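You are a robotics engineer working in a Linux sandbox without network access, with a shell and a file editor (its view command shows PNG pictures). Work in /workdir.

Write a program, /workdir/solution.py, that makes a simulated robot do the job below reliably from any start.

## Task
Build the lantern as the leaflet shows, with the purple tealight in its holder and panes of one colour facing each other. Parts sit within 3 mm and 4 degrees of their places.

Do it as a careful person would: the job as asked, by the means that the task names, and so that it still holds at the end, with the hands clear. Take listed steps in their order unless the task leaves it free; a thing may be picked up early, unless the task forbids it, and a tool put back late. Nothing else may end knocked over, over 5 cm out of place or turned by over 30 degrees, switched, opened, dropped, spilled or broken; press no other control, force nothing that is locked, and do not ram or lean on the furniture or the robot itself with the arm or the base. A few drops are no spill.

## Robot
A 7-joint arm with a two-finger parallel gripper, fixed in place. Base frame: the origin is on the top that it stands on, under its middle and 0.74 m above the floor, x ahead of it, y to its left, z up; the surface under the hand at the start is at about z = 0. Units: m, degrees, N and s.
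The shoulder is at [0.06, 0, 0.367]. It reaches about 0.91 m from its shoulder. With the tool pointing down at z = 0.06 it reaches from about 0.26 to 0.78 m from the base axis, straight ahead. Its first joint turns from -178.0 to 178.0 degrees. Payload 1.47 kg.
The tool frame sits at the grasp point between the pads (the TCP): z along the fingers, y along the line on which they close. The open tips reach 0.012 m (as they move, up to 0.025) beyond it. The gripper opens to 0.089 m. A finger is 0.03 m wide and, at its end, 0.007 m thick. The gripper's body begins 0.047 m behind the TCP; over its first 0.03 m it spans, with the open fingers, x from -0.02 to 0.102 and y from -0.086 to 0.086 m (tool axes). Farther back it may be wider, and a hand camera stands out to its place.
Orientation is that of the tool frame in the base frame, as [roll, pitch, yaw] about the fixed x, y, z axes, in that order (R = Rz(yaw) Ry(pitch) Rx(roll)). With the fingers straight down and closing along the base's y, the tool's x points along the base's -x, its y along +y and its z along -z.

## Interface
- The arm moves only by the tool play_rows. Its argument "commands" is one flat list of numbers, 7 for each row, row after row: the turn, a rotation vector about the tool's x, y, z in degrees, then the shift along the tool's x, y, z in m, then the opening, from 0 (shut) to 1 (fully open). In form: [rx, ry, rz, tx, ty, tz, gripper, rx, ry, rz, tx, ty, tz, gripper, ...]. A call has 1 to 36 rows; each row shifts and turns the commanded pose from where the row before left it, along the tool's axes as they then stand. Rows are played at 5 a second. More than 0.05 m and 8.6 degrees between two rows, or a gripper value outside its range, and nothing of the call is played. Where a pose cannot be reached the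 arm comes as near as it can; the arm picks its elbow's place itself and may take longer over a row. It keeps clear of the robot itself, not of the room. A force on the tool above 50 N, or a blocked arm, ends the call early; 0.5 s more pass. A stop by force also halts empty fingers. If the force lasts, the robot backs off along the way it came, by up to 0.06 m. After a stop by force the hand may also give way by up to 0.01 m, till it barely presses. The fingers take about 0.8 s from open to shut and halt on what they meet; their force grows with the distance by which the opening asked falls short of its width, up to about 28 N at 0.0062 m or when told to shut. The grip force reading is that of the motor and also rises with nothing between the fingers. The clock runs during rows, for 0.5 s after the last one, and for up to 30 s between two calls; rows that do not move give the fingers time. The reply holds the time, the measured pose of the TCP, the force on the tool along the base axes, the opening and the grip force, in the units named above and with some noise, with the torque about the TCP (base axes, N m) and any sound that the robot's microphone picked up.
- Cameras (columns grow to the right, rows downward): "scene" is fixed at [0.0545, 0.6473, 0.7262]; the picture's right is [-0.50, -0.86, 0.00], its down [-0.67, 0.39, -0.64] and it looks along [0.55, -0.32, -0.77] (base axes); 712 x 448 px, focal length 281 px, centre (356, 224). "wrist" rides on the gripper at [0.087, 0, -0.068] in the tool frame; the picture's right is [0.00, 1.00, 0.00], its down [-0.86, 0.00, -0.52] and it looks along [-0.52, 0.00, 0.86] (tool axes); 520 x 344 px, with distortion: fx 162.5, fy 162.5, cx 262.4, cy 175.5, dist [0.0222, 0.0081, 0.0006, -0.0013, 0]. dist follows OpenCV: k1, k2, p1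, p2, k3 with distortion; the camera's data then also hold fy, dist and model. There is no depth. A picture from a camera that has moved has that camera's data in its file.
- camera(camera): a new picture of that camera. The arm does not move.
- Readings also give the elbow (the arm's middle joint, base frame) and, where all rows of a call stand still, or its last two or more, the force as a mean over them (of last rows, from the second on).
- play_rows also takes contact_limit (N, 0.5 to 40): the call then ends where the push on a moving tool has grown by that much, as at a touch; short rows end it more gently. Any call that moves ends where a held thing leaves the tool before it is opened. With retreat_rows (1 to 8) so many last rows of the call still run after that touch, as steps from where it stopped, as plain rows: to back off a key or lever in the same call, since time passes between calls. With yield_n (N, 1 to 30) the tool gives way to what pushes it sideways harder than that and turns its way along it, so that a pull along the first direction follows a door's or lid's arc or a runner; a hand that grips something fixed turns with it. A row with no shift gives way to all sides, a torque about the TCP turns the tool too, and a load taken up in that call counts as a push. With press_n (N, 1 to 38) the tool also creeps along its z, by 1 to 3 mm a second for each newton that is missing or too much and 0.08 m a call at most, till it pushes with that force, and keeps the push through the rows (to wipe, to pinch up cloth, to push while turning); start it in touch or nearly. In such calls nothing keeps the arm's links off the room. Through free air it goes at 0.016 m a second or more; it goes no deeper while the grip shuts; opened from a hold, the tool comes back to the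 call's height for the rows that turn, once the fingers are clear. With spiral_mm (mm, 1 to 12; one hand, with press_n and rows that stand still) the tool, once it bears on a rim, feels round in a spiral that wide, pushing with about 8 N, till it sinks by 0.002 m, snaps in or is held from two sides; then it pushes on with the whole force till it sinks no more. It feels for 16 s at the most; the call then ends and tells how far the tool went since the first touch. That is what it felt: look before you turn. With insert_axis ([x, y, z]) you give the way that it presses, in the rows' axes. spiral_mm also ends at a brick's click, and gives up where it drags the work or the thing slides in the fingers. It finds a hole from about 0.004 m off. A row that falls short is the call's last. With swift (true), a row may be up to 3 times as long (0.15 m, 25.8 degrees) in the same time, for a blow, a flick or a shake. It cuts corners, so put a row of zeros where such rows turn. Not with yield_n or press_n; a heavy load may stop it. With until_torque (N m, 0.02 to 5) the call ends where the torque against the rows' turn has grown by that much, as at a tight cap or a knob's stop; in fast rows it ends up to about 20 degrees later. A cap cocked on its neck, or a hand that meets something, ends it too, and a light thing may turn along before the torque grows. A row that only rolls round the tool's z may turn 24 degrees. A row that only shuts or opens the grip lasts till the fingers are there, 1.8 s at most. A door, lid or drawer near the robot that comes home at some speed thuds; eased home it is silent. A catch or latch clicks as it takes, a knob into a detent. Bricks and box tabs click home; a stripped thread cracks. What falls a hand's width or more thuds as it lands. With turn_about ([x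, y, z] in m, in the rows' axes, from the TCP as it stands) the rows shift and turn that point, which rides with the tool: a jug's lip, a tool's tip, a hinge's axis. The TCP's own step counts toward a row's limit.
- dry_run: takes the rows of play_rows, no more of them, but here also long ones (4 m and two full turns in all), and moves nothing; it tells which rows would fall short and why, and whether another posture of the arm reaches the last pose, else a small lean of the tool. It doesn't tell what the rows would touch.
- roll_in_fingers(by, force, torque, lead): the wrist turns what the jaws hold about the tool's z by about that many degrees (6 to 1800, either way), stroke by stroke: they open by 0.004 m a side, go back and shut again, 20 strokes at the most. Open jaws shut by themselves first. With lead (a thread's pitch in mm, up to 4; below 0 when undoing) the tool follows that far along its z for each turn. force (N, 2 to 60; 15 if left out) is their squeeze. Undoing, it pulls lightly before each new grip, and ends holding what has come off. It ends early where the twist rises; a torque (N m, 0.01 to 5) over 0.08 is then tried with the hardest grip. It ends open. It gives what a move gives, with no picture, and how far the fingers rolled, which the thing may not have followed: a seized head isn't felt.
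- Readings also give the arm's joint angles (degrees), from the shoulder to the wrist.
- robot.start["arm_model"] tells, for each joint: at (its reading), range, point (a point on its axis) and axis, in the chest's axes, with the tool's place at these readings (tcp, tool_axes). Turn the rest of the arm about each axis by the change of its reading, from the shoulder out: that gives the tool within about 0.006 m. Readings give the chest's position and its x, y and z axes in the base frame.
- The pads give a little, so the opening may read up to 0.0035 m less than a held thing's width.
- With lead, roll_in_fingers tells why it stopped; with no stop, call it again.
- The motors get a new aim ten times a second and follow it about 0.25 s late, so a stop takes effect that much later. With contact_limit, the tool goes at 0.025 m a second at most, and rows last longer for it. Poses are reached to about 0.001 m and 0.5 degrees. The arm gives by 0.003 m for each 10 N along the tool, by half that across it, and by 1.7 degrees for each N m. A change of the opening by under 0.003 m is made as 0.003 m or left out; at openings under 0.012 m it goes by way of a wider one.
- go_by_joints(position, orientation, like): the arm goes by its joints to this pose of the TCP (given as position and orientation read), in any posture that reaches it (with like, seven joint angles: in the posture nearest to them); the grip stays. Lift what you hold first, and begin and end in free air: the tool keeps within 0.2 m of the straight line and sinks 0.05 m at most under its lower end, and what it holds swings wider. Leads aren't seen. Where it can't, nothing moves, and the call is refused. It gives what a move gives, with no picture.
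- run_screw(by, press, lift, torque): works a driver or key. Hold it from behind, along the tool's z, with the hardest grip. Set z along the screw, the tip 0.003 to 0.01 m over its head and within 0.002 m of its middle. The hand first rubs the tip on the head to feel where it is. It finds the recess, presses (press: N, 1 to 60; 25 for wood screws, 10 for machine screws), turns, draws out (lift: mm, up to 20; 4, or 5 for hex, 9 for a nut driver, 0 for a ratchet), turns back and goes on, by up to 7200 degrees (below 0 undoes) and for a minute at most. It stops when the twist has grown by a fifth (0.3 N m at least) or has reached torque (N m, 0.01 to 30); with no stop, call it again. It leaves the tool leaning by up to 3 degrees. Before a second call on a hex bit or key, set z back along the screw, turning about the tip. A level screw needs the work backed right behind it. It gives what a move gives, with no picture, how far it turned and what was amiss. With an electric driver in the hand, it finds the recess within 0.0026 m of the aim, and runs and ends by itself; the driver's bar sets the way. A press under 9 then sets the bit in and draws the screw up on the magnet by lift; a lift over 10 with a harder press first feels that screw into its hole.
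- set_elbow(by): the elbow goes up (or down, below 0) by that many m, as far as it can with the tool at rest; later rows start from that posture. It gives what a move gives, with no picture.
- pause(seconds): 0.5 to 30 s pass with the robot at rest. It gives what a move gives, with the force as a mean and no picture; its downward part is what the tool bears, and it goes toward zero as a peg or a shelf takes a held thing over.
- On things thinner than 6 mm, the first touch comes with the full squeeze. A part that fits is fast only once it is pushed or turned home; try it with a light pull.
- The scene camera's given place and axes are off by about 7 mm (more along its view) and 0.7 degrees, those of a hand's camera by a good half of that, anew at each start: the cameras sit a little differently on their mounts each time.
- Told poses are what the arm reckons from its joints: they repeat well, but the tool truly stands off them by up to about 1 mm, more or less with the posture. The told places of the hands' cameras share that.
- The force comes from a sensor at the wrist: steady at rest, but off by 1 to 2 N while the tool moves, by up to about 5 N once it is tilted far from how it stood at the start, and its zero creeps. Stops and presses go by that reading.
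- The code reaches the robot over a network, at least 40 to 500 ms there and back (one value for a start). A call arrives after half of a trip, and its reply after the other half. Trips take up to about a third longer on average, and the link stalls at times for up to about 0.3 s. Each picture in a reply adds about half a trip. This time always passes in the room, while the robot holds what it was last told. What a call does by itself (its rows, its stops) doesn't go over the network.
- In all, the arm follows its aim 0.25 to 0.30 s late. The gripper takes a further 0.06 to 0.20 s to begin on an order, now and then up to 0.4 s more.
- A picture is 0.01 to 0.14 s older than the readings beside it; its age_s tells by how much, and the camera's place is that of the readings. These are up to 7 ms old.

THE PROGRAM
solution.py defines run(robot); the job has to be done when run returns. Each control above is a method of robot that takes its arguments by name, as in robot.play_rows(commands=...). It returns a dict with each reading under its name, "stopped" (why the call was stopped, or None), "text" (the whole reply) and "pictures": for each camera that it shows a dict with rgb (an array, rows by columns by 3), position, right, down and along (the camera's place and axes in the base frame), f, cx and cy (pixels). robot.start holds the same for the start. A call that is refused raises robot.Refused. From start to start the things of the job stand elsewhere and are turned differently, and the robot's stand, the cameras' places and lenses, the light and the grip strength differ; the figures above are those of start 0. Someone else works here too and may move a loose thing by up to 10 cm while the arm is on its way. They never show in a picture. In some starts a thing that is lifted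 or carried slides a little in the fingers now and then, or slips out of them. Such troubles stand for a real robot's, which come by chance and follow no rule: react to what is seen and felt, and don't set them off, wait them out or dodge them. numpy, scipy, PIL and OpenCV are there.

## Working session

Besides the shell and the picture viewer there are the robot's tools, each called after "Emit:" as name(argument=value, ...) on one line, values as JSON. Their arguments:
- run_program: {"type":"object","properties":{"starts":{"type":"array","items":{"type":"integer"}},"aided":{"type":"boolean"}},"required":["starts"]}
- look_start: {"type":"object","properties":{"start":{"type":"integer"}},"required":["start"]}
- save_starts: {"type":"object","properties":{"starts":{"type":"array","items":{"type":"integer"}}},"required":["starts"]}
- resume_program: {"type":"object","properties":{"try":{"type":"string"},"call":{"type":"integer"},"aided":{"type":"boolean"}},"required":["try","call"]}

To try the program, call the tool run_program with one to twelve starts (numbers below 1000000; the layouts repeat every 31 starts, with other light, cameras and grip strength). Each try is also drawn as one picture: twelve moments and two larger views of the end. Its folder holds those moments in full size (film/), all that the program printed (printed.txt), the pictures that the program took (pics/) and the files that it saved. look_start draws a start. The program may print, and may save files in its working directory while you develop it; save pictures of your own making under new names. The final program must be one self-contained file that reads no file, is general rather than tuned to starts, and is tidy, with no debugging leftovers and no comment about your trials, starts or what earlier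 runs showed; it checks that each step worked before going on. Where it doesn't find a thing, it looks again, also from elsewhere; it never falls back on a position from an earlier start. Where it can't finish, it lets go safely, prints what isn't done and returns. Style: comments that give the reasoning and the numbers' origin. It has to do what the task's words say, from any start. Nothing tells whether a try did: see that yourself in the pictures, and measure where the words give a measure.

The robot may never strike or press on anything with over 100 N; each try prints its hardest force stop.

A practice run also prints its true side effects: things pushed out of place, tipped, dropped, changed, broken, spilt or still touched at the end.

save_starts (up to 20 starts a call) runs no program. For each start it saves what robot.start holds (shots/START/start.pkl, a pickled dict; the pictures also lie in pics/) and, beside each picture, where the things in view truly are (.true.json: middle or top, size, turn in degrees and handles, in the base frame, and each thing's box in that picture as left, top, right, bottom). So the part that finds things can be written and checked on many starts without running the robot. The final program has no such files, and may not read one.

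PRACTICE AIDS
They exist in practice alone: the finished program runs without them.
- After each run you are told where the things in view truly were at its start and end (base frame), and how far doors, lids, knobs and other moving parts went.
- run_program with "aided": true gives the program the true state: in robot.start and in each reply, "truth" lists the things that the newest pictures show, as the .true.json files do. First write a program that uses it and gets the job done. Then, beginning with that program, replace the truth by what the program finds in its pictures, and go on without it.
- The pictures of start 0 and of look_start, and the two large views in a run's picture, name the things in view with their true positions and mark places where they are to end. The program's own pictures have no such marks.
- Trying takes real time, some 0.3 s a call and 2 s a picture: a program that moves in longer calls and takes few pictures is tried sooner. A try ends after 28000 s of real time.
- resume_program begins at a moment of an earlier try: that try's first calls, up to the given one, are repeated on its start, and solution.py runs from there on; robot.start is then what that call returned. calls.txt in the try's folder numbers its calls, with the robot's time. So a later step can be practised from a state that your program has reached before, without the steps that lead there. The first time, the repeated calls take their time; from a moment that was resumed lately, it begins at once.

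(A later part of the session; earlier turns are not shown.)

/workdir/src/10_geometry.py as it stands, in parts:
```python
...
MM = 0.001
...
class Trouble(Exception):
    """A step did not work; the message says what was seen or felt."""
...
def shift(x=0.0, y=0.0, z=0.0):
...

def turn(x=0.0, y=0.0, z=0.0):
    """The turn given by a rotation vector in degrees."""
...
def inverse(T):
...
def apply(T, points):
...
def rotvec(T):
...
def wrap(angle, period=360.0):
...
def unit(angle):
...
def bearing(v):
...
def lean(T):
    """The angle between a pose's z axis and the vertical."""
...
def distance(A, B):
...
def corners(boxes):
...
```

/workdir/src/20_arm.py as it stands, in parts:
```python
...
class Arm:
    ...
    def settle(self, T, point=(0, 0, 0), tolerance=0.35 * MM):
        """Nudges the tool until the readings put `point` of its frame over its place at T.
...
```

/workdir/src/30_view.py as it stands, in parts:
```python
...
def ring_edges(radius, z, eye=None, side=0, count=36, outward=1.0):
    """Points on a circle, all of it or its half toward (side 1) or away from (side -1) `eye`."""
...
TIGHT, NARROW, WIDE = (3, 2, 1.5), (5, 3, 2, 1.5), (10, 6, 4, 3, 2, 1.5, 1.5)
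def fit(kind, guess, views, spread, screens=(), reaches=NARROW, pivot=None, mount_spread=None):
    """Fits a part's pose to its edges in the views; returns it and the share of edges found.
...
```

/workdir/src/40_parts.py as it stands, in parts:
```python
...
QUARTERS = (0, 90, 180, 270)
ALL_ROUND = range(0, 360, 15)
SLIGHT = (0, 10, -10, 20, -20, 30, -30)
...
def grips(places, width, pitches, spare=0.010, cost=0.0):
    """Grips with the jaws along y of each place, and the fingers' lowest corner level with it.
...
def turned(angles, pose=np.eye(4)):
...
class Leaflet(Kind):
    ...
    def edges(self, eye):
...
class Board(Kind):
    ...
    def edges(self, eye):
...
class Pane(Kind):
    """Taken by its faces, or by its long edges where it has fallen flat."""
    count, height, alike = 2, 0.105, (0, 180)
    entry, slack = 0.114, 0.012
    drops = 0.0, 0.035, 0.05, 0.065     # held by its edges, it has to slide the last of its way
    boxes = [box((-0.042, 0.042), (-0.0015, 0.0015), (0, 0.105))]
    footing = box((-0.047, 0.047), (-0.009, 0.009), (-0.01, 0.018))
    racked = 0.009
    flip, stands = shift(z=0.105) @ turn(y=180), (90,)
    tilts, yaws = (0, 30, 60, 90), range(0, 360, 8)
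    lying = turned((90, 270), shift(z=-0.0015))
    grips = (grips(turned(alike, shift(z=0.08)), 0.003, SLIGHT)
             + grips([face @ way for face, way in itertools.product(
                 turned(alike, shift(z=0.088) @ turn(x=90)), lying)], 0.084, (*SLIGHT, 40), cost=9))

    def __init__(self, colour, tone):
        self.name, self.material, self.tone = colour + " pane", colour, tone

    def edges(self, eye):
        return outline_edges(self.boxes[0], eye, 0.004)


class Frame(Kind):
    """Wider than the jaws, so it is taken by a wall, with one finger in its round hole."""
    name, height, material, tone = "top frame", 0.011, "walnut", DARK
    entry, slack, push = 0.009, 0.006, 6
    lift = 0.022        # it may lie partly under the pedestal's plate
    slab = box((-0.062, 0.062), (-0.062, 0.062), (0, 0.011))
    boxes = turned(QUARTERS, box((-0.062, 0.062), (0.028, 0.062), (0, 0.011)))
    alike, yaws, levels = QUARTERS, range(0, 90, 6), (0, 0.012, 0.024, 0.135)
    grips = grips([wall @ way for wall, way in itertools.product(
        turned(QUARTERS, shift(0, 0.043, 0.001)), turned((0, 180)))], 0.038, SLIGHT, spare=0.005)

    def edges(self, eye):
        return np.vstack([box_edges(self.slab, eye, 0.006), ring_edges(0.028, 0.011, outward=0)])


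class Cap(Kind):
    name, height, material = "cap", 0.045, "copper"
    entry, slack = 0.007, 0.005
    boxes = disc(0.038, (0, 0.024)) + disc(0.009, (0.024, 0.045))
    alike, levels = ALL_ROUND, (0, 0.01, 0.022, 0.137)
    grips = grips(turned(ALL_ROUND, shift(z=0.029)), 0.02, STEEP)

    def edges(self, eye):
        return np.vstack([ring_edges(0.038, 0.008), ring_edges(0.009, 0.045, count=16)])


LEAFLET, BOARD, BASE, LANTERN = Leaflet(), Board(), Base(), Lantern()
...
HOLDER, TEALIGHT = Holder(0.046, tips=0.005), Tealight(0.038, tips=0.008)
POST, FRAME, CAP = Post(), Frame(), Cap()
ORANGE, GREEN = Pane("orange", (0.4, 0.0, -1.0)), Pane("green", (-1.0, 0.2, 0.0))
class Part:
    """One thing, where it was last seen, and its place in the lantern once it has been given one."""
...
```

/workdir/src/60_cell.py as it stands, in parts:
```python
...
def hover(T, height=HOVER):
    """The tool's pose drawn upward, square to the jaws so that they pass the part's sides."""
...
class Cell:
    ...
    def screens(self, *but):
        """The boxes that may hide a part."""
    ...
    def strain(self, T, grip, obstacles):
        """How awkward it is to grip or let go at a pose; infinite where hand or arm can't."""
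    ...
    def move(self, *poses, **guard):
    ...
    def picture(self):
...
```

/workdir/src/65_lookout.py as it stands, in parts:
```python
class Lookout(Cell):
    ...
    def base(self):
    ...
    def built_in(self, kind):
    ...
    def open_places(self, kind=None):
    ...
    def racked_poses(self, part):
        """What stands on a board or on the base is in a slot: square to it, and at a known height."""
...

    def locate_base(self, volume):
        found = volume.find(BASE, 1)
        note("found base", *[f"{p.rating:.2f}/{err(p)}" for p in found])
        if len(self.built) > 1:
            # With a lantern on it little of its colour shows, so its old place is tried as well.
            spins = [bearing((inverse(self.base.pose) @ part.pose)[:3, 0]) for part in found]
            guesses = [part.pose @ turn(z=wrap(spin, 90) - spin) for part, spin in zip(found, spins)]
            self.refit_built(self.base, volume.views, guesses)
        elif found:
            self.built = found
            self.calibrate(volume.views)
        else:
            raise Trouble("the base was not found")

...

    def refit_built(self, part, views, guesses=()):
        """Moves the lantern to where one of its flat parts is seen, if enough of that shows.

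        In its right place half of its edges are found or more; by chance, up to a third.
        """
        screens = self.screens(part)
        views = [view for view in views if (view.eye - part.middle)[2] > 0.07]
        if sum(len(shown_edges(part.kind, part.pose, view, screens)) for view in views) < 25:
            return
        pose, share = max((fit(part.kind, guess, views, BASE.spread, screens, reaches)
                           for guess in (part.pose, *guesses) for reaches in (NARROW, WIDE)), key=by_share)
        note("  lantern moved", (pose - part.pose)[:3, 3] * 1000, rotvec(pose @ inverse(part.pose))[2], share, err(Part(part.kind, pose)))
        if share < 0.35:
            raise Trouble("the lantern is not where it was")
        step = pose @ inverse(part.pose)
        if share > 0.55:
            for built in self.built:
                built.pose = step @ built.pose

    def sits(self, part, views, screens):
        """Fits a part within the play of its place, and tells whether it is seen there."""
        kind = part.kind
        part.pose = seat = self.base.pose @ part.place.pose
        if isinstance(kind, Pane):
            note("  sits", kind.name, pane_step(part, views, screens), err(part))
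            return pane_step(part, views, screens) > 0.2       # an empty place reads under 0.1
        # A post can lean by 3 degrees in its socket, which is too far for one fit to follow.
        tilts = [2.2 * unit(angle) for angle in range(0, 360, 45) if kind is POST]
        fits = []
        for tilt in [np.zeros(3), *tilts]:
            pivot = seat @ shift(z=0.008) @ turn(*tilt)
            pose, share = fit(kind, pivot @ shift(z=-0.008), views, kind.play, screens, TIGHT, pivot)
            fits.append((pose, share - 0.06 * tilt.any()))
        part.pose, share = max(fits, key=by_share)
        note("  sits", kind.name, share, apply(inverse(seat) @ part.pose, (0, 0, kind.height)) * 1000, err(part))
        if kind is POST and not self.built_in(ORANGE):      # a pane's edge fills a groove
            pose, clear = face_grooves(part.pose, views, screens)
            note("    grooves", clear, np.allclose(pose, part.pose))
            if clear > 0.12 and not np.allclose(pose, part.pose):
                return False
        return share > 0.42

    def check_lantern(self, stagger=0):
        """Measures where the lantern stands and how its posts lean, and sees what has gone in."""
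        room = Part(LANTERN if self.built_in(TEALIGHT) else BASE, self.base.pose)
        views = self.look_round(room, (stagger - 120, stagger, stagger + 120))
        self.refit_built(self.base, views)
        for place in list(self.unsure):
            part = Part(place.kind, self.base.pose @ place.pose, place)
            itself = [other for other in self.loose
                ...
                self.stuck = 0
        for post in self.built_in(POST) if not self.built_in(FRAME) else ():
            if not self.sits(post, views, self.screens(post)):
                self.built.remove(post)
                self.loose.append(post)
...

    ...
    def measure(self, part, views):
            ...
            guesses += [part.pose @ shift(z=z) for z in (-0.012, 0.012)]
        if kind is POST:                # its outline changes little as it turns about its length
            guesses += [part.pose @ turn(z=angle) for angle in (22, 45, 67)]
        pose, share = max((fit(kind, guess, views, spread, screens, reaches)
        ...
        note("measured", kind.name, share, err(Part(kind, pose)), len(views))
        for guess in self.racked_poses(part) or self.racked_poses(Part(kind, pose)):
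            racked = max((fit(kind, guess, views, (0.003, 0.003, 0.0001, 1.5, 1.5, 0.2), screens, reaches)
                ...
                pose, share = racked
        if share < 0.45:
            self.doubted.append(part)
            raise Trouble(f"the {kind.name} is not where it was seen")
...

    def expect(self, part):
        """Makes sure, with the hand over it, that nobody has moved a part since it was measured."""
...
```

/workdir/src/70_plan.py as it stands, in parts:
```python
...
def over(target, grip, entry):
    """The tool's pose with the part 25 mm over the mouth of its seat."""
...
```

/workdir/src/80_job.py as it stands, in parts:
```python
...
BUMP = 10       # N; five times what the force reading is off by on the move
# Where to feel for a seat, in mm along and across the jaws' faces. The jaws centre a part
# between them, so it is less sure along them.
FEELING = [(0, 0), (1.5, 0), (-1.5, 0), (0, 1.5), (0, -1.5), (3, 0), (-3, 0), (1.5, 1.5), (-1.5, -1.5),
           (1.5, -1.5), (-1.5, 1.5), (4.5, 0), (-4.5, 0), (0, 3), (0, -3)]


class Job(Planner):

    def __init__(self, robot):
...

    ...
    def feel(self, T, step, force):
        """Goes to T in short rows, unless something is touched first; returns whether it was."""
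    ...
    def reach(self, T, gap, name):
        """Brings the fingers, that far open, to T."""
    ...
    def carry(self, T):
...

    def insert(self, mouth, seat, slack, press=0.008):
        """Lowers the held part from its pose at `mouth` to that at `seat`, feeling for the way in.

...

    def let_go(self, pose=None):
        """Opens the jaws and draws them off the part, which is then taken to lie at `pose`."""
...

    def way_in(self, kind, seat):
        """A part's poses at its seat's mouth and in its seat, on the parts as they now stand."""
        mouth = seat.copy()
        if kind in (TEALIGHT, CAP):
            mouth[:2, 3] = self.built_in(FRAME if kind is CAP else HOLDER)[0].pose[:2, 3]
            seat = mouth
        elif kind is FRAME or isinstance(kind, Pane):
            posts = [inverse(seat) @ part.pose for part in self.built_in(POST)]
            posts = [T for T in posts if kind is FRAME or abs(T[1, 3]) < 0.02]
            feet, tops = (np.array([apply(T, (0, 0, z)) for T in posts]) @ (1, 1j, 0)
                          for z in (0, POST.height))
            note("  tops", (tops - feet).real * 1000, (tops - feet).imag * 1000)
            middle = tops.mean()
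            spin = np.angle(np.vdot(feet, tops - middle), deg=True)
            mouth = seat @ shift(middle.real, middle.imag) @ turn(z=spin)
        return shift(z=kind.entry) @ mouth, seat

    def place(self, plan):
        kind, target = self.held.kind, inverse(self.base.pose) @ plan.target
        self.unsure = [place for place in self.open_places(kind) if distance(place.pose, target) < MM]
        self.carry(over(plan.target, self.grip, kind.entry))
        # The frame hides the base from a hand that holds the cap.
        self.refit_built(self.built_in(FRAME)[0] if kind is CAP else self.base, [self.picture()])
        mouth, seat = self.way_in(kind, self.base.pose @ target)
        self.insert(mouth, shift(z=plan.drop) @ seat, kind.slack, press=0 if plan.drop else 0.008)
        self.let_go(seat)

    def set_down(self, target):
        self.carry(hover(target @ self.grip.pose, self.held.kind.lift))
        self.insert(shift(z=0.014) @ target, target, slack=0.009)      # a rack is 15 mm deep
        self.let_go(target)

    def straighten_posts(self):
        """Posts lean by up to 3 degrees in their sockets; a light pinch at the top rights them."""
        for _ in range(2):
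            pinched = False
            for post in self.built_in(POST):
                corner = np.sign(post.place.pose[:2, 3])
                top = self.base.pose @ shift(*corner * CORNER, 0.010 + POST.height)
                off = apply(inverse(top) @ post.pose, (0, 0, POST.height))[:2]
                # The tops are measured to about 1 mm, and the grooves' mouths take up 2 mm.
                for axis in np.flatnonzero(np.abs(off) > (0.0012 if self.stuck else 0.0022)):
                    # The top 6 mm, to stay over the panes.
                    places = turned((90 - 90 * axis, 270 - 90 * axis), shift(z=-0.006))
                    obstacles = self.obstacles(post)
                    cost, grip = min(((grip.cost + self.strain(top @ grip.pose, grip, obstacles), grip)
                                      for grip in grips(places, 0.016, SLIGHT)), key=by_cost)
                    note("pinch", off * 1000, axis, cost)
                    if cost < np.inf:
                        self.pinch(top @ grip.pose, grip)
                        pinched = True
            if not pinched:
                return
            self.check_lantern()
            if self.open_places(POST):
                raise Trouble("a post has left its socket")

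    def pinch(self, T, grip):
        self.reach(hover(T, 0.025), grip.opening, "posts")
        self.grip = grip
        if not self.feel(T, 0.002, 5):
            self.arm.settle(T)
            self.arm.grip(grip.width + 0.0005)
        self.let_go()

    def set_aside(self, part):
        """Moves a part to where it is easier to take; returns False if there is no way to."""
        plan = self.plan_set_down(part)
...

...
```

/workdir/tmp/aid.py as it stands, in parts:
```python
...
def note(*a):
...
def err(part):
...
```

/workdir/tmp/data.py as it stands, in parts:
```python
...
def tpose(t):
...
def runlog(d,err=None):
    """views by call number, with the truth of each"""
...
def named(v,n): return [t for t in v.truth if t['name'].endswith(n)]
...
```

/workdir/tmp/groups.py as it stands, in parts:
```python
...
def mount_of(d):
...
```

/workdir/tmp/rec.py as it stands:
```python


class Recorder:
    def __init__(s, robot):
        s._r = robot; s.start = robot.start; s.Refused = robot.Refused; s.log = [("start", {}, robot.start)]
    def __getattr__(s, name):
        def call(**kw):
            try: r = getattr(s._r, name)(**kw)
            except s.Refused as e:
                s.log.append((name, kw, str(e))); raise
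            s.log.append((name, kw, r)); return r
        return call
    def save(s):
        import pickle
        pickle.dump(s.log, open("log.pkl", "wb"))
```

View /workdir/tmp/a.png

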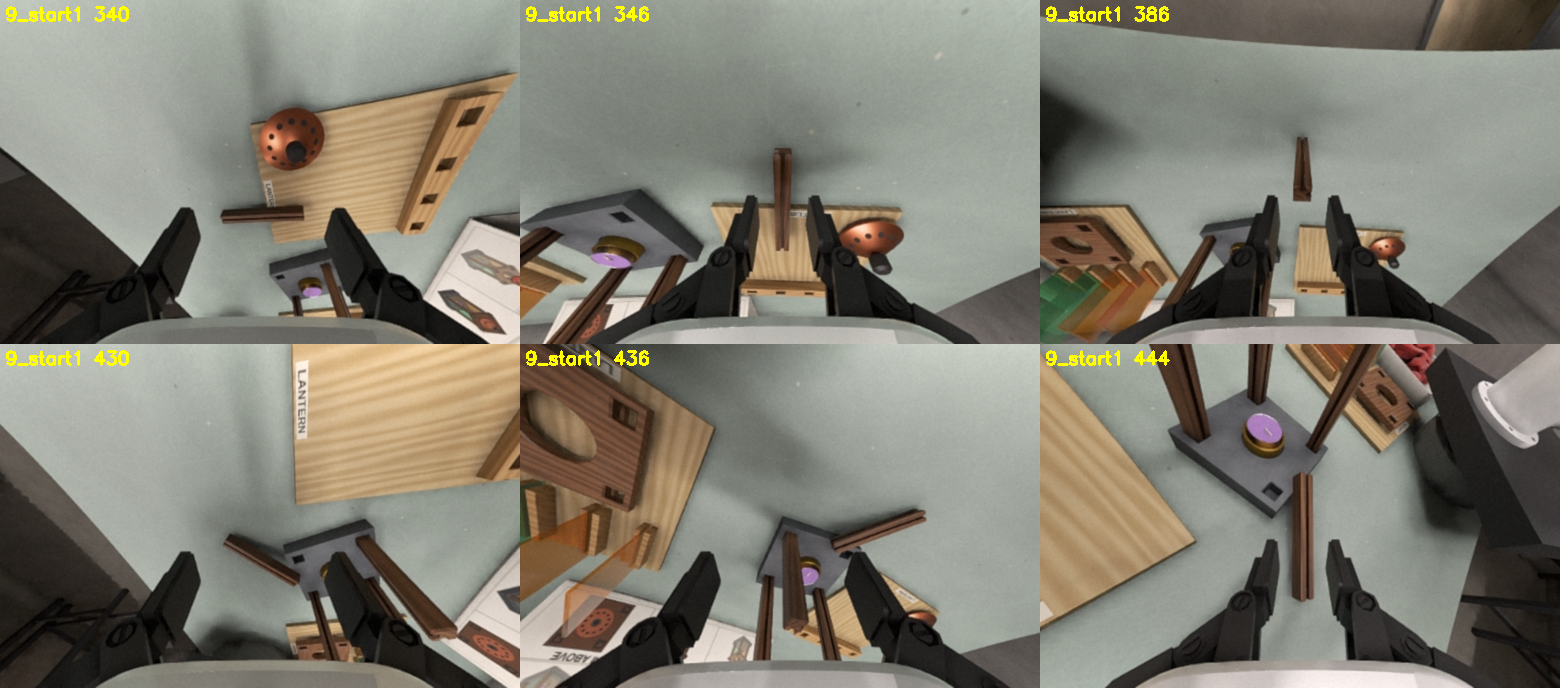

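```bash
cd /workdir && cat > tmp/ed.py <<'E'
def sub(f,a,b,n=1):
    f='/workdir/src/'+f if not f.startswith('/') else f
    s=open(f).read();assert s.count(a)>=1,(f,a);open(f,'w').write(s.replace(a,b) if n==0 else s.replace(a,b,n))
def block(f,a,b,new):
    f='/workdir/src/'+f
    s=open(f).read();i=s.index(a);j=s.index(b,i+1) if b else len(s);open(f,'w').write(s[:i]+new+s[j:])
E
cd tmp && python - <<'E'
from ed import *
f='40_parts.py'
sub(f,'''        return np.vstack([ring_edges(0.038, 0.008), ring_edges(0.009, 0.045, count=16)])''',
'''        rim, side = ring_edges(0.038, 0.0085), unit(bearing(eye) + 90)
        knob = [(*(0.01 * way + (0, 0, z)), 0, 0, 1, *way)
                for way in (side, -side) for z in np.linspace(0.031, 0.04, 4)]
        return np.vstack([rim[rim[:, 6:] @ unit(bearing(eye)) > -0.8],      # the knob hides the rest
                          knob, ring_edges(0.0085, 0.0445, eye, -1, count=20)])''')
sub(f,'''    entry, slack = 0.007, 0.005
''','''    entry, slack, push = 0.007, 0.005, 8        # this push also presses the frame home
''')
sub(f,'entry, slack = 0.114, 0.012','entry, slack = 0.114, 0.024')
sub(f,'entry, slack, push = 0.009, 0.006, 6','entry, slack, push = 0.009, 0.005, 8')
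sub(f,'shift(0, 0.043, 0.001)','shift(0, 0.043, 0.002)')
f='65_lookout.py'
sub(f,'''    def locate_base(self''','''    def usual_poses(self, part):
        """How such a part mostly rests near its pose, and how far it may be off from that."""
        kind, pose = part.kind, part.pose
        if kind.alike is ALL_ROUND and lean(pose) < 12:         # flat on the table or a board
            return [(shift(*part.middle[:2], z), (0.003, 0.003, 0.0002, 0.2, 0.2, 1))
                    for z in (0, BOARD.height) if abs(pose[2, 3] - z) < 0.005]
        if kind is POST and 20 < lean(pose) < 160:              # on one of its faces
            return [(pose @ turn(z=wrap(bearing(pose[2]), 90)), (0.003, 0.003, 0.005, 3, 3, 0.3))]
        return [(racked, (0.003, 0.003, 0.0001, 1.5, 1.5, 0.2)) for racked in self.racked_poses(part)]

    def locate_base(self''')
sub(f,'def refit_built(self, part, views, guesses=()):','def refit_built(self, part, views, guesses=(), least=0.0):')
sub(f,'''        In its right place half of its edges are found or more; by chance, up to a third.
''','''        In its right place half of its edges are found or more; by chance, up to a third.
        A move by less than `least` is put down to the measurement.
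''')
sub(f,'''        if share > 0.55:
''','''        if share > 0.55 and np.abs(corners(step @ part.boxes) - corners(part.boxes)).max() > least:
''')
sub(f,'''        if kind is POST and not self.built_in(ORANGE):      # a pane's edge fills a groove
''','''        if kind is POST and not self.built_in(ORANGE):
''')
sub(f,'''        for post in self.built_in(POST) if not self.built_in(FRAME) else ():
            if not self.sits(post, views, self.screens(post)):
''','''        for post in self.built_in(POST):
            # Once panes are in, they hold the posts and hide their grooves and many of their edges.
            if not self.sits(post, views, self.screens(post)) and not self.built_in(ORANGE):
''')
sub(f,'''        if kind is POST and not self.built_in(ORANGE):
''','''        if kind is POST:
''')
block(f,'''        for guess in self.racked_poses(part) or''','''        if share < 0.45:''','''        usual = [fit(kind, guess, views, play, screens, reaches) for reaches in (NARROW, WIDE)
                 for guess, play in self.usual_poses(part) + self.usual_poses(Part(kind, pose))]
        if usual: note("  usual", max(usual, key=by_share)[1], err(Part(kind, max(usual, key=by_share)[0])))
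        # A fit that is free in every way finds up to a tenth more edges by chance.
        pose, share = max([(pose, share - 0.12), *usual], key=by_share)
''')
sub(f,'''        if share < 0.45:
            self.doubted''','''        if share < 0.37:
            self.doubted''')
sub(f,'''    def expect(self''','''    def measure_held_frame(self, view):
        """The frame turns and shifts by some degrees and mm as a finger shuts on its round hole."""
        tool, reaches = view.tool, (20, 12, *WIDE)
        fits = [fit(FRAME, tool @ turn(z=angle) @ inverse(self.grip.pose), [view],
                    (0.004, 0.004, 0.002, 2, 2, 3), reaches=reaches) for angle in (0, -3, 3)]
        pose, share = max(fits, key=by_share)
        note("  held frame", (pose - tool @ inverse(self.grip.pose))[:3, 3] * 1000, rotvec(pose @ self.grip.pose @ inverse(tool)), share, err(Part(FRAME, pose)))
        if share > 0.45:
            self.grip = self.grip._replace(pose=inverse(pose) @ tool)

    def expect(self''')
f='80_job.py'
block(f,'# Where to feel for a seat','class Job','''# Where to feel for a seat, in mm along and across the jaws' faces. The jaws centre a part
# between them, so it is less sure along them. At BESIDE every part lands on its seat's rim.
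BESIDE = (6, 6)
FEELING = [(0, 0), BESIDE, (0, 0), (1.5, 0), (-1.5, 0), (0, 1.5), (0, -1.5), (3, 0), (-3, 0), (1.5, 1.5),
           (-1.5, -1.5), (1.5, -1.5), (-1.5, 1.5), (4.5, 0), (-4.5, 0), (0, 3), (0, -3), (6, 0), (-6, 0)]


''')
block(f,'    def insert(self','    def let_go','''    def lower(self, mouth, seat, press):
        """Lowers the held part by way of `mouth` until it touches; returns its height over `seat`.

        It is aimed `press` deeper than the seat, so that it stops by touch.
        """
        arm, kind, grip = self.arm, self.held.kind, self.grip.pose
        above, entered, near, end = (shift(z=z) @ T @ grip for z, T in (
            (0.008, mouth), (-0.005, mouth), (0.008, seat), (-press, seat)))
        touched = self.feel(shift(z=(arm.aim - above)[2, 3]) @ above, 0.003, 5) or self.feel(above, 0.003, 5)
        if not touched:
            arm.settle(above, point=inverse(grip)[:3, 3])
        for T, step, force in ((entered, 0.001, kind.push), (near, 0.003, 9), (end, 0.001, kind.push)):
            if not touched and T[2, 3] < arm.aim[2, 3]:
                touched = self.feel(T, step, force)
        if press and not touched:
            raise Trouble(f"the {kind.name} found nothing to rest on")
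        return (arm.pose @ inverse(grip) - seat)[2, 3]

    def insert(self, mouth, seat, slack, press=0.008):
        """Brings the held part into its seat, feeling for the way in.

        A part that has slid down in the fingers stops as early as one that has missed its seat.
        So after a miss it is touched on the rim, which tells how far it has slid.
        """
        arm, entry = self.arm, (mouth - seat)[2, 3]
        jaws = bearing((mouth @ self.grip.pose)[:3, 1])
        for along, across in FEELING:
            aside = shift(*MM * (along * unit(jaws + 90) + across * unit(jaws)))
            height = self.lower(aside @ mouth, aside @ seat, press)
            note("  try", along, across, "height", height * 1000, arm.reading["force"])
            if (along, across) == BESIDE:
                slid = np.clip(height - entry, 0, 0.025)        # no grip is deeper
                self.grip = self.grip._replace(pose=shift(z=slid) @ self.grip.pose)
                height -= slid
            elif height < slack:
                return
            rise = max(0.004, entry + 0.008 + 0.02 * (along == across == 0) - height)
            self.move(shift(z=rise) @ arm.aim)
        raise Trouble(f"the {self.held.kind.name} does not go in")

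''')
block(f,'''        mouth = seat.copy()''','    def set_down','''        mouth = seat.copy()
        if kind in (TEALIGHT, CAP):
            mouth[:2, 3] = self.built_in(FRAME if kind is CAP else HOLDER)[0].pose[:2, 3]
            seat = mouth
        elif kind is FRAME or isinstance(kind, Pane):
            posts = [inverse(seat) @ part.pose for part in self.built_in(POST)]
            posts = [T for T in posts if kind is FRAME or abs(T[1, 3]) < 0.02]
            # The posts are close to upright by now, so half of what is measured is error.
            feet, tops = (np.array([apply(T, (0, 0, z)) for T in posts]) @ (1, 1j, 0)
                          for z in (0, POST.height / 2))
            note("  tops", (tops - feet).real * 1000, (tops - feet).imag * 1000)
            middle = tops.mean()
            spin = np.angle(np.vdot(feet, tops - middle), deg=True)
            mouth = seat @ shift(middle.real, middle.imag) @ turn(z=spin)
        return shift(z=kind.entry) @ mouth, seat

    def place(self, plan):
        part, kind, target = self.held, self.held.kind, inverse(self.base.pose) @ plan.target
        self.unsure = [place for place in self.open_places(kind) if distance(place.pose, target) < MM]
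        self.carry(over(plan.target, self.grip, kind.entry))
        view = self.picture()
        if kind is FRAME:
            self.measure_held_frame(view)
        # The frame hides the base from a hand that holds the cap.
        self.refit_built(self.built_in(FRAME)[0] if kind is CAP else self.base, [view], least=0.0025)
        mouth, seat = self.way_in(kind, self.base.pose @ target)
        self.insert(mouth, shift(z=plan.drop) @ seat, kind.slack, press=0 if plan.drop else 0.008)
        self.let_go(seat)
        if kind is CAP:
            # The posts' play lets the frame stand 3 mm aside; it follows the cap to the middle.
            for axis in 0, 1:
                self.pinch(part, self.base.pose @ target, CAP.grips, axis)

''')
block(f,'    def set_down','    def set_aside','''    def set_down(self, target):
        kind = self.held.kind
        self.carry(hover(target @ self.grip.pose, kind.lift + 0.01))
        # A slot is 14 mm deep or more; anywhere else, the first touch will do.
        slack = 0.009 if self.racked_poses(Part(kind, target)) else np.inf
        self.insert(shift(z=0.014) @ target, target, slack)
        self.let_go(target)

    def pinch(self, part, pose, choices, axis):
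        """Shuts the jaws lightly along an axis of the pose that a part should have, to push it there."""
        obstacles = self.obstacles(part)
        cost, grip = min(((grip.cost + self.strain(pose @ grip.pose, grip, obstacles), grip)
                          for grip in choices if abs(grip.pose[axis, 1]) > 0.95), key=by_cost)
        note("pinch", part.kind.name, axis, cost)
        if cost < np.inf:
            T = pose @ grip.pose
            self.reach(hover(T, 0.03), grip.opening, part.kind.name)
            self.grip = grip
            if not self.feel(T, 0.002, 5):
                self.arm.settle(T)
                self.arm.grip(grip.width + 0.0005)
            self.let_go()

    def straighten_posts(self):
        """A pane can leave a post leaning by up to 3 degrees; a light pinch at the top rights it."""
        choices = grips(turned(QUARTERS, shift(z=POST.height - 0.006)), 0.016, SLIGHT)     # over the panes
        for _ in range(2):
            pinched = False
            for post in self.built_in(POST):
                upright = self.base.pose @ post.place.pose
                off = apply(inverse(upright) @ post.pose, (0, 0, POST.height))[:2]
                # The tops are measured to about 1 mm, and the grooves' mouths take up 2 mm.
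                for axis in np.flatnonzero(np.abs(off) > (0.0012 if self.stuck else 0.0022)):
                    self.pinch(post, upright, choices, axis)
                    pinched = True
            if not pinched:
                return
            self.check_lantern()
            if self.open_places(POST):
                raise Trouble("a post has left its socket")

''')
E
cat > q6.py <<'E'
from groups import *
for d in sorted(glob.glob('/workdir/runs/019_*')):
    V,e,L=runlog(d,mount_of(d))
    for k,v in V.items():
        r=L[k-1][2]
        if not isinstance(r,dict) or not .03<r['finger_gap']<.04 or r['gripper_force']<10: continue
        t=named(v,'frame');b=named(v,'base')
        if not t or not b or np.linalg.norm(t[0]['centre']-v.tool[:3,3])>.09: continue
        G=tpose(b[0])@shift(z=.165);tool=v.tool;grip=inverse(G)@tool
        fits=[fit(FRAME,tool@turn(z=a)@inverse(grip),[v],(.004,.004,.002,2,2,3),reaches=(20,12,*WIDE)) for a in (0,-3,3)]
        P,s=max(fits,key=by_share)
        print(d[-7:],k,[round(f[1],2) for f in fits],'err',(Part(FRAME,P).middle-t[0]['centre'])*1000,'yaw %.1f'%wrap(bearing(P[:3,0])-t[0]['yaw'],90),'lean %.1f/%d'%(lean(P),t[0]['tilt']))
E
python q6.py
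```

```text
_start0 556 [0.5, 0.59, 0.77] err [ 0.34 -0.26  0.14] yaw 0.3 lean 1.3/0
_start0 735 [0.7, 0.7, 0.7] err [-0.38 -0.67  0.35] yaw -0.1 lean 0.3/0
_start1 822 [0.63, 0.63, 0.64] err [ 0.89 -1.18 -0.28] yaw -0.7 lean 0.7/1
start12 1242 [0.42, 0.32, 0.37] err [ 4.24  0.39 -6.34] yaw 0.1 lean 2.8/3
start15 569 [0.44, 0.28, 0.46] err [ 3.14  1.49 -1.28] yaw -0.0 lean 1.2/0
start15 808 [0.46, 0.29, 0.44] err [ 3.01  1.2  -0.09] yaw 0.0 lean 0.4/0
_start2 552 [0.76, 0.76, 0.76] err [-1.21 -0.36 -0.71] yaw 0.1 lean 1.4/1
_start3 563 [0.52, 0.51, 0.46] err [ 3.84 -0.24  0.32] yaw -1.2 lean 2.4/0
_start5 614 [0.58, 0.68, 0.59] err [ 0.78 -0.5  -0.36] yaw -0.7 lean 0.9/0
_start6 547 [0.58, 0.62, 0.62] err [-0.93 -0.32  1.09] yaw 0.7 lean 0.2/0
```

```bash
cd /workdir; ls; ls src tmp; wc -l src/*.py; cat mk.sh
```

```text
lib0.py
mk.sh
old
pics
runs
shots
solution.py
src
start0
tmp
src:
10_geometry.py
20_arm.py
30_view.py
40_parts.py
50_find.py
60_cell.py
65_lookout.py
70_plan.py
80_job.py

tmp:
a.png
aid.py
b.png
c.png
c1.py
c2.py
cache_017_start12.pkl
cache_017_start31.pkl
cache_017_start32.pkl
cache_017_start33.pkl
cache_017_start36.pkl
cache_017_start37.pkl
cache_017_start38.pkl
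cache_017_start42.pkl
cal1.py
col.pkl
col.py
core.py
d1.py
d2.py
data.py
ed.py
endcheck.py
ex1.py
ex2.py
ex3.py
ex4.py
ex5.py
f1.py
f2.py
f3.py
f4.py
f5.py
fake.py
g1.py
g2.py
g3.py
g4.py
g5.py
g6.py
g7.py
groups.py
groups_018.pkl
h1.py
inhand.py
k1.py
k2.py
lint.py
m0.png
m1.png
m4.npy
mont.py
o1.txt
o2.txt
p_room.py
p_survey.py
pics.py
q1.py
q2.py
q3.py
q4.py
q5.py
q6.py
rec.py
s1.py
s2.py
s3.py
s4.py
show.py
surv.pkl
t1.py
t2.py
t2.sh
t3.py
tr.py
v1.py
v2.py
vis0.py
w0.png
w1.png
  146 src/10_geometry.py
  198 src/20_arm.py
  193 src/30_view.py
  299 src/40_parts.py
  199 src/50_find.py
  206 src/60_cell.py
  234 src/65_lookout.py
   94 src/70_plan.py
  291 src/80_job.py
 1860 total
#!/bin/sh
cd /workdir && cat src/*.py tmp/rec.py "$@" tmp/aid.py > solution.py && python -c "import solution"
```

```bash
cd /workdir; cat src/0*.py 2>/dev/null; cat src/10_geometry.py src/20_arm.py
```

```text
import copy
import itertools
from collections import namedtuple
from operator import itemgetter

import cv2
import numpy as np
from scipy import ndimage
from scipy.spatial.transform import Rotation

MM = 0.001
by_cost = itemgetter(0)     # options are tuples that begin with their cost
by_share = itemgetter(1)    # a fit is a pose and the share of its edges that were found


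class Trouble(Exception):
    """A step did not work; the message says what was seen or felt."""


# --------------------------------------------------------------------------
# Poses (4 x 4 matrices, metres and degrees) and boxes
# --------------------------------------------------------------------------

def shift(x=0.0, y=0.0, z=0.0):
    T = np.eye(4)
    T[:3, 3] = x, y, z
    return T


def turn(x=0.0, y=0.0, z=0.0):
    """The turn given by a rotation vector in degrees."""
    T = np.eye(4)
    T[:3, :3] = cv2.Rodrigues(np.radians(np.array([x, y, z], float)))[0]
    return T


def nudge(v):
    """A shift v[:3] and a turn v[3:] as one pose."""
    return shift(*v[:3]) @ turn(*v[3:6])


def inverse(T):
    return np.linalg.inv(T)


def apply(T, points):
    return np.asarray(points) @ T[:3, :3].T + T[:3, 3]


def rotvec(T):
    return Rotation.from_matrix(T[:3, :3]).as_rotvec(degrees=True)


def wrap(angle, period=360.0):
    return (angle + period / 2) % period - period / 2


def unit(angle):
    return np.array([np.cos(np.radians(angle)), np.sin(np.radians(angle)), 0.0])


def bearing(v):
    return np.degrees(np.arctan2(v[1], v[0]))


def lean(T):
    """The angle between a pose's z axis and the vertical."""
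    return np.degrees(np.arccos(np.clip(T[2, 2], -1, 1)))


def distance(A, B):
    return np.linalg.norm(A[:3, 3] - B[:3, 3])


def between(A, B, share):
    """The pose that lies this share of the way from A to B."""
    step = shift(*(share * (B - A)[:3, 3]))
    return step @ A @ turn(*(share * rotvec(inverse(A) @ B)))


def steps(A, B, step):
    """Poses from A to B, at most `step` and 6 degrees apart; the last one is B."""
    angle = np.linalg.norm(rotvec(inverse(A) @ B))
    count = int(max(distance(A, B) / step, angle / 6)) + 1
    return [between(A, B, (i + 1) / count) for i in range(count)]


def lattice(x, y, z):
    return np.stack(np.meshgrid(x, y, z, indexing="ij"), -1).reshape(-1, 3)


def hand_down(heading, pitch=0.0):
    """Fingers down with the camera toward `heading`; pitch swings them toward the camera."""
    return turn(z=heading) @ turn(x=180) @ turn(y=pitch)


def box(x, y, z):
    """A box from its spans, as the matrix that maps the cube [-1, 1] onto it."""
    spans = np.array([x, y, z], float)
    return shift(*spans.mean(1)) @ np.diag([*np.ptp(spans, axis=1) / 2, 1.0])


def disc(radius, z):
    """Four boxes that together make the octagon round a disc."""
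    side = radius * np.tan(np.pi / 8)
    return [turn(z=a) @ box((-radius, radius), (-side, side), z) for a in (0, 45, 90, 135)]


def clearance(boxes_a, boxes_b):
    """The least gap between two sets of boxes (separating axes; below 0 they overlap)."""
    A, B = np.asarray(boxes_a).reshape(-1, 4, 4), np.asarray(boxes_b).reshape(-1, 4, 4)
    apart = B[None, :, :3, 3] - A[:, None, :3, 3]
    reach = np.abs(A[:, None, :3, :3]).sum(3) + np.abs(B[None, :, :3, :3]).sum(3)
    i, j = np.nonzero((np.abs(apart) - reach).max(2) < 0.03)
    if len(i) == 0:
        return 0.03
    a, b = A[i, :3, :3].transpose(0, 2, 1), B[j, :3, :3].transpose(0, 2, 1)
    axes = np.concatenate([a, b, np.cross(a[:, :, None], b[:, None]).reshape(-1, 9, 3)], 1)
    axes = axes / (np.linalg.norm(axes, axis=2, keepdims=True) + 1e-15)
    width = np.abs(axes @ np.concatenate([a, b], 1).transpose(0, 2, 1)).sum(2)
    gaps = np.abs(axes @ apart[i, j][:, :, None])[..., 0] - width
    return min(0.03, np.where(width > 1e-6, gaps, -1).max(1).min())


def corners(boxes):
    return np.vstack([apply(b, lattice((-1, 1), (-1, 1), (-1, 1))) for b in boxes])


def outside(points, boxes):
    """How far each point is outside the nearest of the boxes (below 0 inside)."""
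    return np.min([((np.abs(apply(inverse(b), points)) - 1) * np.linalg.norm(b[:3, :3], axis=0)).max(1)
                   for b in boxes], 0)


def hidden(eye, points, boxes):
    """Which of the points lie behind one of the boxes, seen from `eye`."""
    if len(boxes) == 0:
        return np.zeros(len(points), bool)
    M = np.linalg.inv(np.asarray(boxes))
    start = (M[:, :3, :3] @ eye + M[:, :3, 3])[:, None]
    ray = (points - eye) @ M[:, :3, :3].transpose(0, 2, 1) + 1e-12
    t0, t1 = (-1 - start) / ray, (1 - start) / ray
    enter, leave = np.minimum(t0, t1).max(2), np.maximum(t0, t1).min(2)
    return ((enter < leave) & (enter > 0) & (enter < 0.985)).any(0)


# --------------------------------------------------------------------------
# The robot
# --------------------------------------------------------------------------

FULL_GAP, FINGER_WIDTH = 0.089, 0.03

# The plate that carries the arm and the scene camera's pole, measured in the scene pictures.
PEDESTAL = [box((-0.145, 0.14), (-0.142, 0.22), (0.062, 0.102)),
            box((-0.01, 0.13), (-0.07, 0.07), (0.1, 0.45)),
            box((-0.15, -0.07), (0.12, 0.2), (0.1, 0.9))]


def fingertip(gap):
    """How far the tips reach beyond the TCP: they swing on 55 mm links, from 12 to 25 mm."""
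    sideways = 0.0355 - (FULL_GAP - gap) / 2
    return np.sqrt(0.055 ** 2 - sideways ** 2) - 0.030


def hand_boxes(gap):
    """The hand's outline in the tool frame, from its data sheet and from side views of it."""
    tip, inner = fingertip(gap), gap / 2
    knuckle = 0.088 - 0.4 * (FULL_GAP - gap)
    finger = [box((-0.0155, 0.0155), (inner, inner + 0.007), (tip - 0.015, tip)),
              box((-0.017, 0.017), (inner, inner + 0.015), (tip - 0.05, tip - 0.015)),
              box((-0.018, 0.018), (inner, knuckle), (-0.095, tip - 0.046))]
    return np.array(finger + [turn(z=180) @ b for b in finger] + [
        box((-0.024, 0.024), (-0.053, 0.053), (-0.08, -0.047)),      # body, front
        box((-0.034, 0.034), (-0.053, 0.053), (-0.13, -0.08)),       # body, back
        box((-0.04, 0.04), (-0.055, 0.055), (-0.3, -0.13)),          # flange and wrist
        box((-0.056, -0.03), (-0.017, 0.017), (-0.135, -0.078)),     # block behind the body
        box((0.03, 0.108), (-0.025, 0.025), (-0.135, -0.052))])      # camera and its strut


class Kinematics:
    """Joint angles for a tool pose, so that a move is known to be possible before it starts."""

    def __init__(self, start):
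        model = start["arm_model"]
        self.at = np.array(model["at"])
        self.points = np.array(model["point"]) + start["chest position"]
        self.axes = np.array(model["axis"])
        self.limits = np.array(model["range"])
        self.tool = shift(*(np.array(model["tcp"]) + start["chest position"]))
        self.tool[:3, :3] = Rotation.from_matrix(np.transpose(model["tool_axes"])).as_matrix()
        self.shoulder = self.points[0]
        self.limits += 6.0, -6.0
        # The elbow is straight at 23 degrees, where the arm follows its rows badly; it has to
        # fold almost to its stop for things beside the pedestal.
        self.limits[3] = 44.0, self.limits[3, 1] + 4.0
        self.limits[1, 0] = -50.0       # farther back, the elbow nears the pole behind the arm

    def azimuth(self, point):
        return bearing(np.asarray(point) - self.shoulder)

    def forward(self, joints):
        """The tool's pose, a point on each joint's axis, and these axes."""
        turns = Rotation.from_rotvec(self.axes * np.radians(joints - self.at)[:, None]).as_matrix()
        R, p, points, axes = np.eye(3), np.zeros(3), [], []
        for point, axis, step in zip(self.points, self.axes, turns):
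            points.append(R @ point + p)
            axes.append(R @ axis)
            R = R @ step
            p = points[-1] - R @ point
        T = shift(*p)
        T[:3, :3] = R
        return T @ self.tool, np.array(points), np.array(axes)

    def forearm(self, joints):
        """A box round the forearm and the wrist's motor, which lie along the fifth joint's axis."""
        _, points, axes = self.forward(joints)
        T = shift(*points[5])
        T[:3, :3] = np.column_stack([axes[5], np.cross(axes[4], axes[5]), axes[4]])
        return T @ box((-0.06, 0.06), (-0.045, 0.045), (-0.25, 0.045))

    def solve(self, T, seed=None):
        """Joint angles with the elbow up that keep clear of their limits, or None."""
        if seed is None:
            azimuth = self.azimuth(T[:3, 3] - 0.25 * T[:3, 2])
            seed = [azimuth, 10, 0, 115, 0, 55, wrap(azimuth - bearing(T[:3, 1]) - 90)]
        joints = np.array(seed, float)
        upright = np.array([0, 0, 1, 0, 1, 0, 0])     # joints 3 and 5 swing the elbow sideways
        for n in range(40):
            now, points, axes = self.forward(joints)
            twist = cv2.Rodrigues(T[:3, :3] @ now[:3, :3].T)[0][:, 0]
            error = np.r_[T[:3, 3] - now[:3, 3], 0.3 * twist]
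            if np.linalg.norm(error) < 3e-4:
                break
            J = np.vstack([np.cross(axes, now[:3, 3] - points).T, 0.3 * axes.T])
            pseudo = J.T @ np.linalg.inv(J @ J.T + 1e-4 * np.eye(6))
            wish = -0.5 * upright * np.radians(joints) * (n < 8)
            step = np.degrees(pseudo @ (error - J @ wish) + wish)
            joints += step * min(1.0, 25 / (np.abs(step).max() + 1e-9))
        else:
            return None
        joints[6] = wrap(joints[6])
        inside = (joints > self.limits[:, 0]).all() and (joints < self.limits[:, 1]).all()
        return joints if inside and abs(joints[2]) < 70 and abs(joints[4]) < 100 else None


class Arm:
    """Moves to absolute poses, by way of the robot's relative rows."""

    def __init__(self, robot):
        self.robot = robot
        self.kinematics = Kinematics(robot.start)
        self.reading = robot.start
        self.aim = self.pose
        self.opening = 1.0

    @property
    def pose(self):
        T = shift(*self.reading["position"])
        T[:3, :3] = Rotation.from_euler("xyz", self.reading["orientation"], degrees=True).as_matrix()
        return T

    @property
    def gap(self):
        return self.reading["finger_gap"]

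    @property
    def joints(self):
        return np.array(self.reading["joint angles"])

    @property
    def load(self):
        """The force and the torque on the tool."""
        return np.r_[self.reading["force"], self.reading["wrist_torque"]]

    def follow(self, poses, **options):
        """Plays one row for each pose. Returns why the robot stopped, or None."""
        rows = []
        for before, after in zip([self.aim] + poses, poses):
            step = inverse(before) @ after
            rows.append([*rotvec(step), *step[:3, 3], self.opening])
        for first in range(0, len(rows), 36):
            commands = [float(v) for row in rows[first:first + 36] for v in row]
            self.reading = self.robot.play_rows(commands=commands, **options)
            self.aim = poses[min(first + 36, len(rows)) - 1]
            stopped = self.reading["stopped"]
            if not stopped and "out of reach" in self.reading["text"]:
                stopped = "out of reach"
            if stopped:
                self.aim = self.pose
                return stopped
        return None

    def line(self, T, step=0.02, **options):
        return self.follow(steps(self.aim, T, step), **options)

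    def swing(self, T, first, last, hop_size):
        """Goes to T along the straight line between two sets of joint angles.

        It goes in hops so short that the robot has no other way than the one that was checked.
        Rows may have left the arm in another posture; then it takes the first one in place.
        """
        hops = int(np.max(np.abs(last - first) / (1, 1, 1, 1, 1, 1, 2.7)) / hop_size) + 1
        for hop in range(int(np.abs(first - self.joints).max() < 20), hops + 1):
            like = first + (last - first) * hop / hops
            goal = T if hop == hops else self.kinematics.forward(like)[0]
            angles = Rotation.from_matrix(goal[:3, :3]).as_euler("xyz", degrees=True)
            try:
                self.reading = self.robot.go_by_joints(
                    position=goal[:3, 3].tolist(), orientation=angles.tolist(), like=like.tolist())
                stopped = self.reading["stopped"]
                self.aim = self.pose if stopped else goal
            except self.robot.Refused:      # by its joints it keeps farther off the pedestal
                note("refused", like)
                stopped = self.line(goal)
            if stopped:
                return stopped
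        return None

    def stand_up(self):
        """Leaves the start posture, which may have the wrist at its stop and the elbow aside."""
        self.line(shift(z=0.35 - self.aim[2, 3]) @ self.aim)
        self.line(self.aim @ turn(z=-self.joints[6] / 2))
        if abs(self.joints[2]) > 15:
            self.reading = self.robot.set_elbow(by=0.3)
            self.aim = self.pose

    def settle(self, T, point=(0, 0, 0), tolerance=0.35 * MM):
        """Nudges the tool until the readings put `point` of its frame over its place at T.

        The joints stick and then jump by about 0.5 mm, so only half of the error is taken out
        at a time.
        """
        for _ in range(8):
            error = apply(self.pose, point) - apply(T, point)
            if np.linalg.norm(error[:2]) < tolerance and abs(error[2]) < 2 * tolerance:
                break
            self.aim = between(T, self.pose, 0.5)
            self.line(T, step=0.004)

    def grip(self, gap):
        self.opening = float(np.clip(gap / FULL_GAP, 0, 1))
        return self.follow([self.aim] * 2)
```

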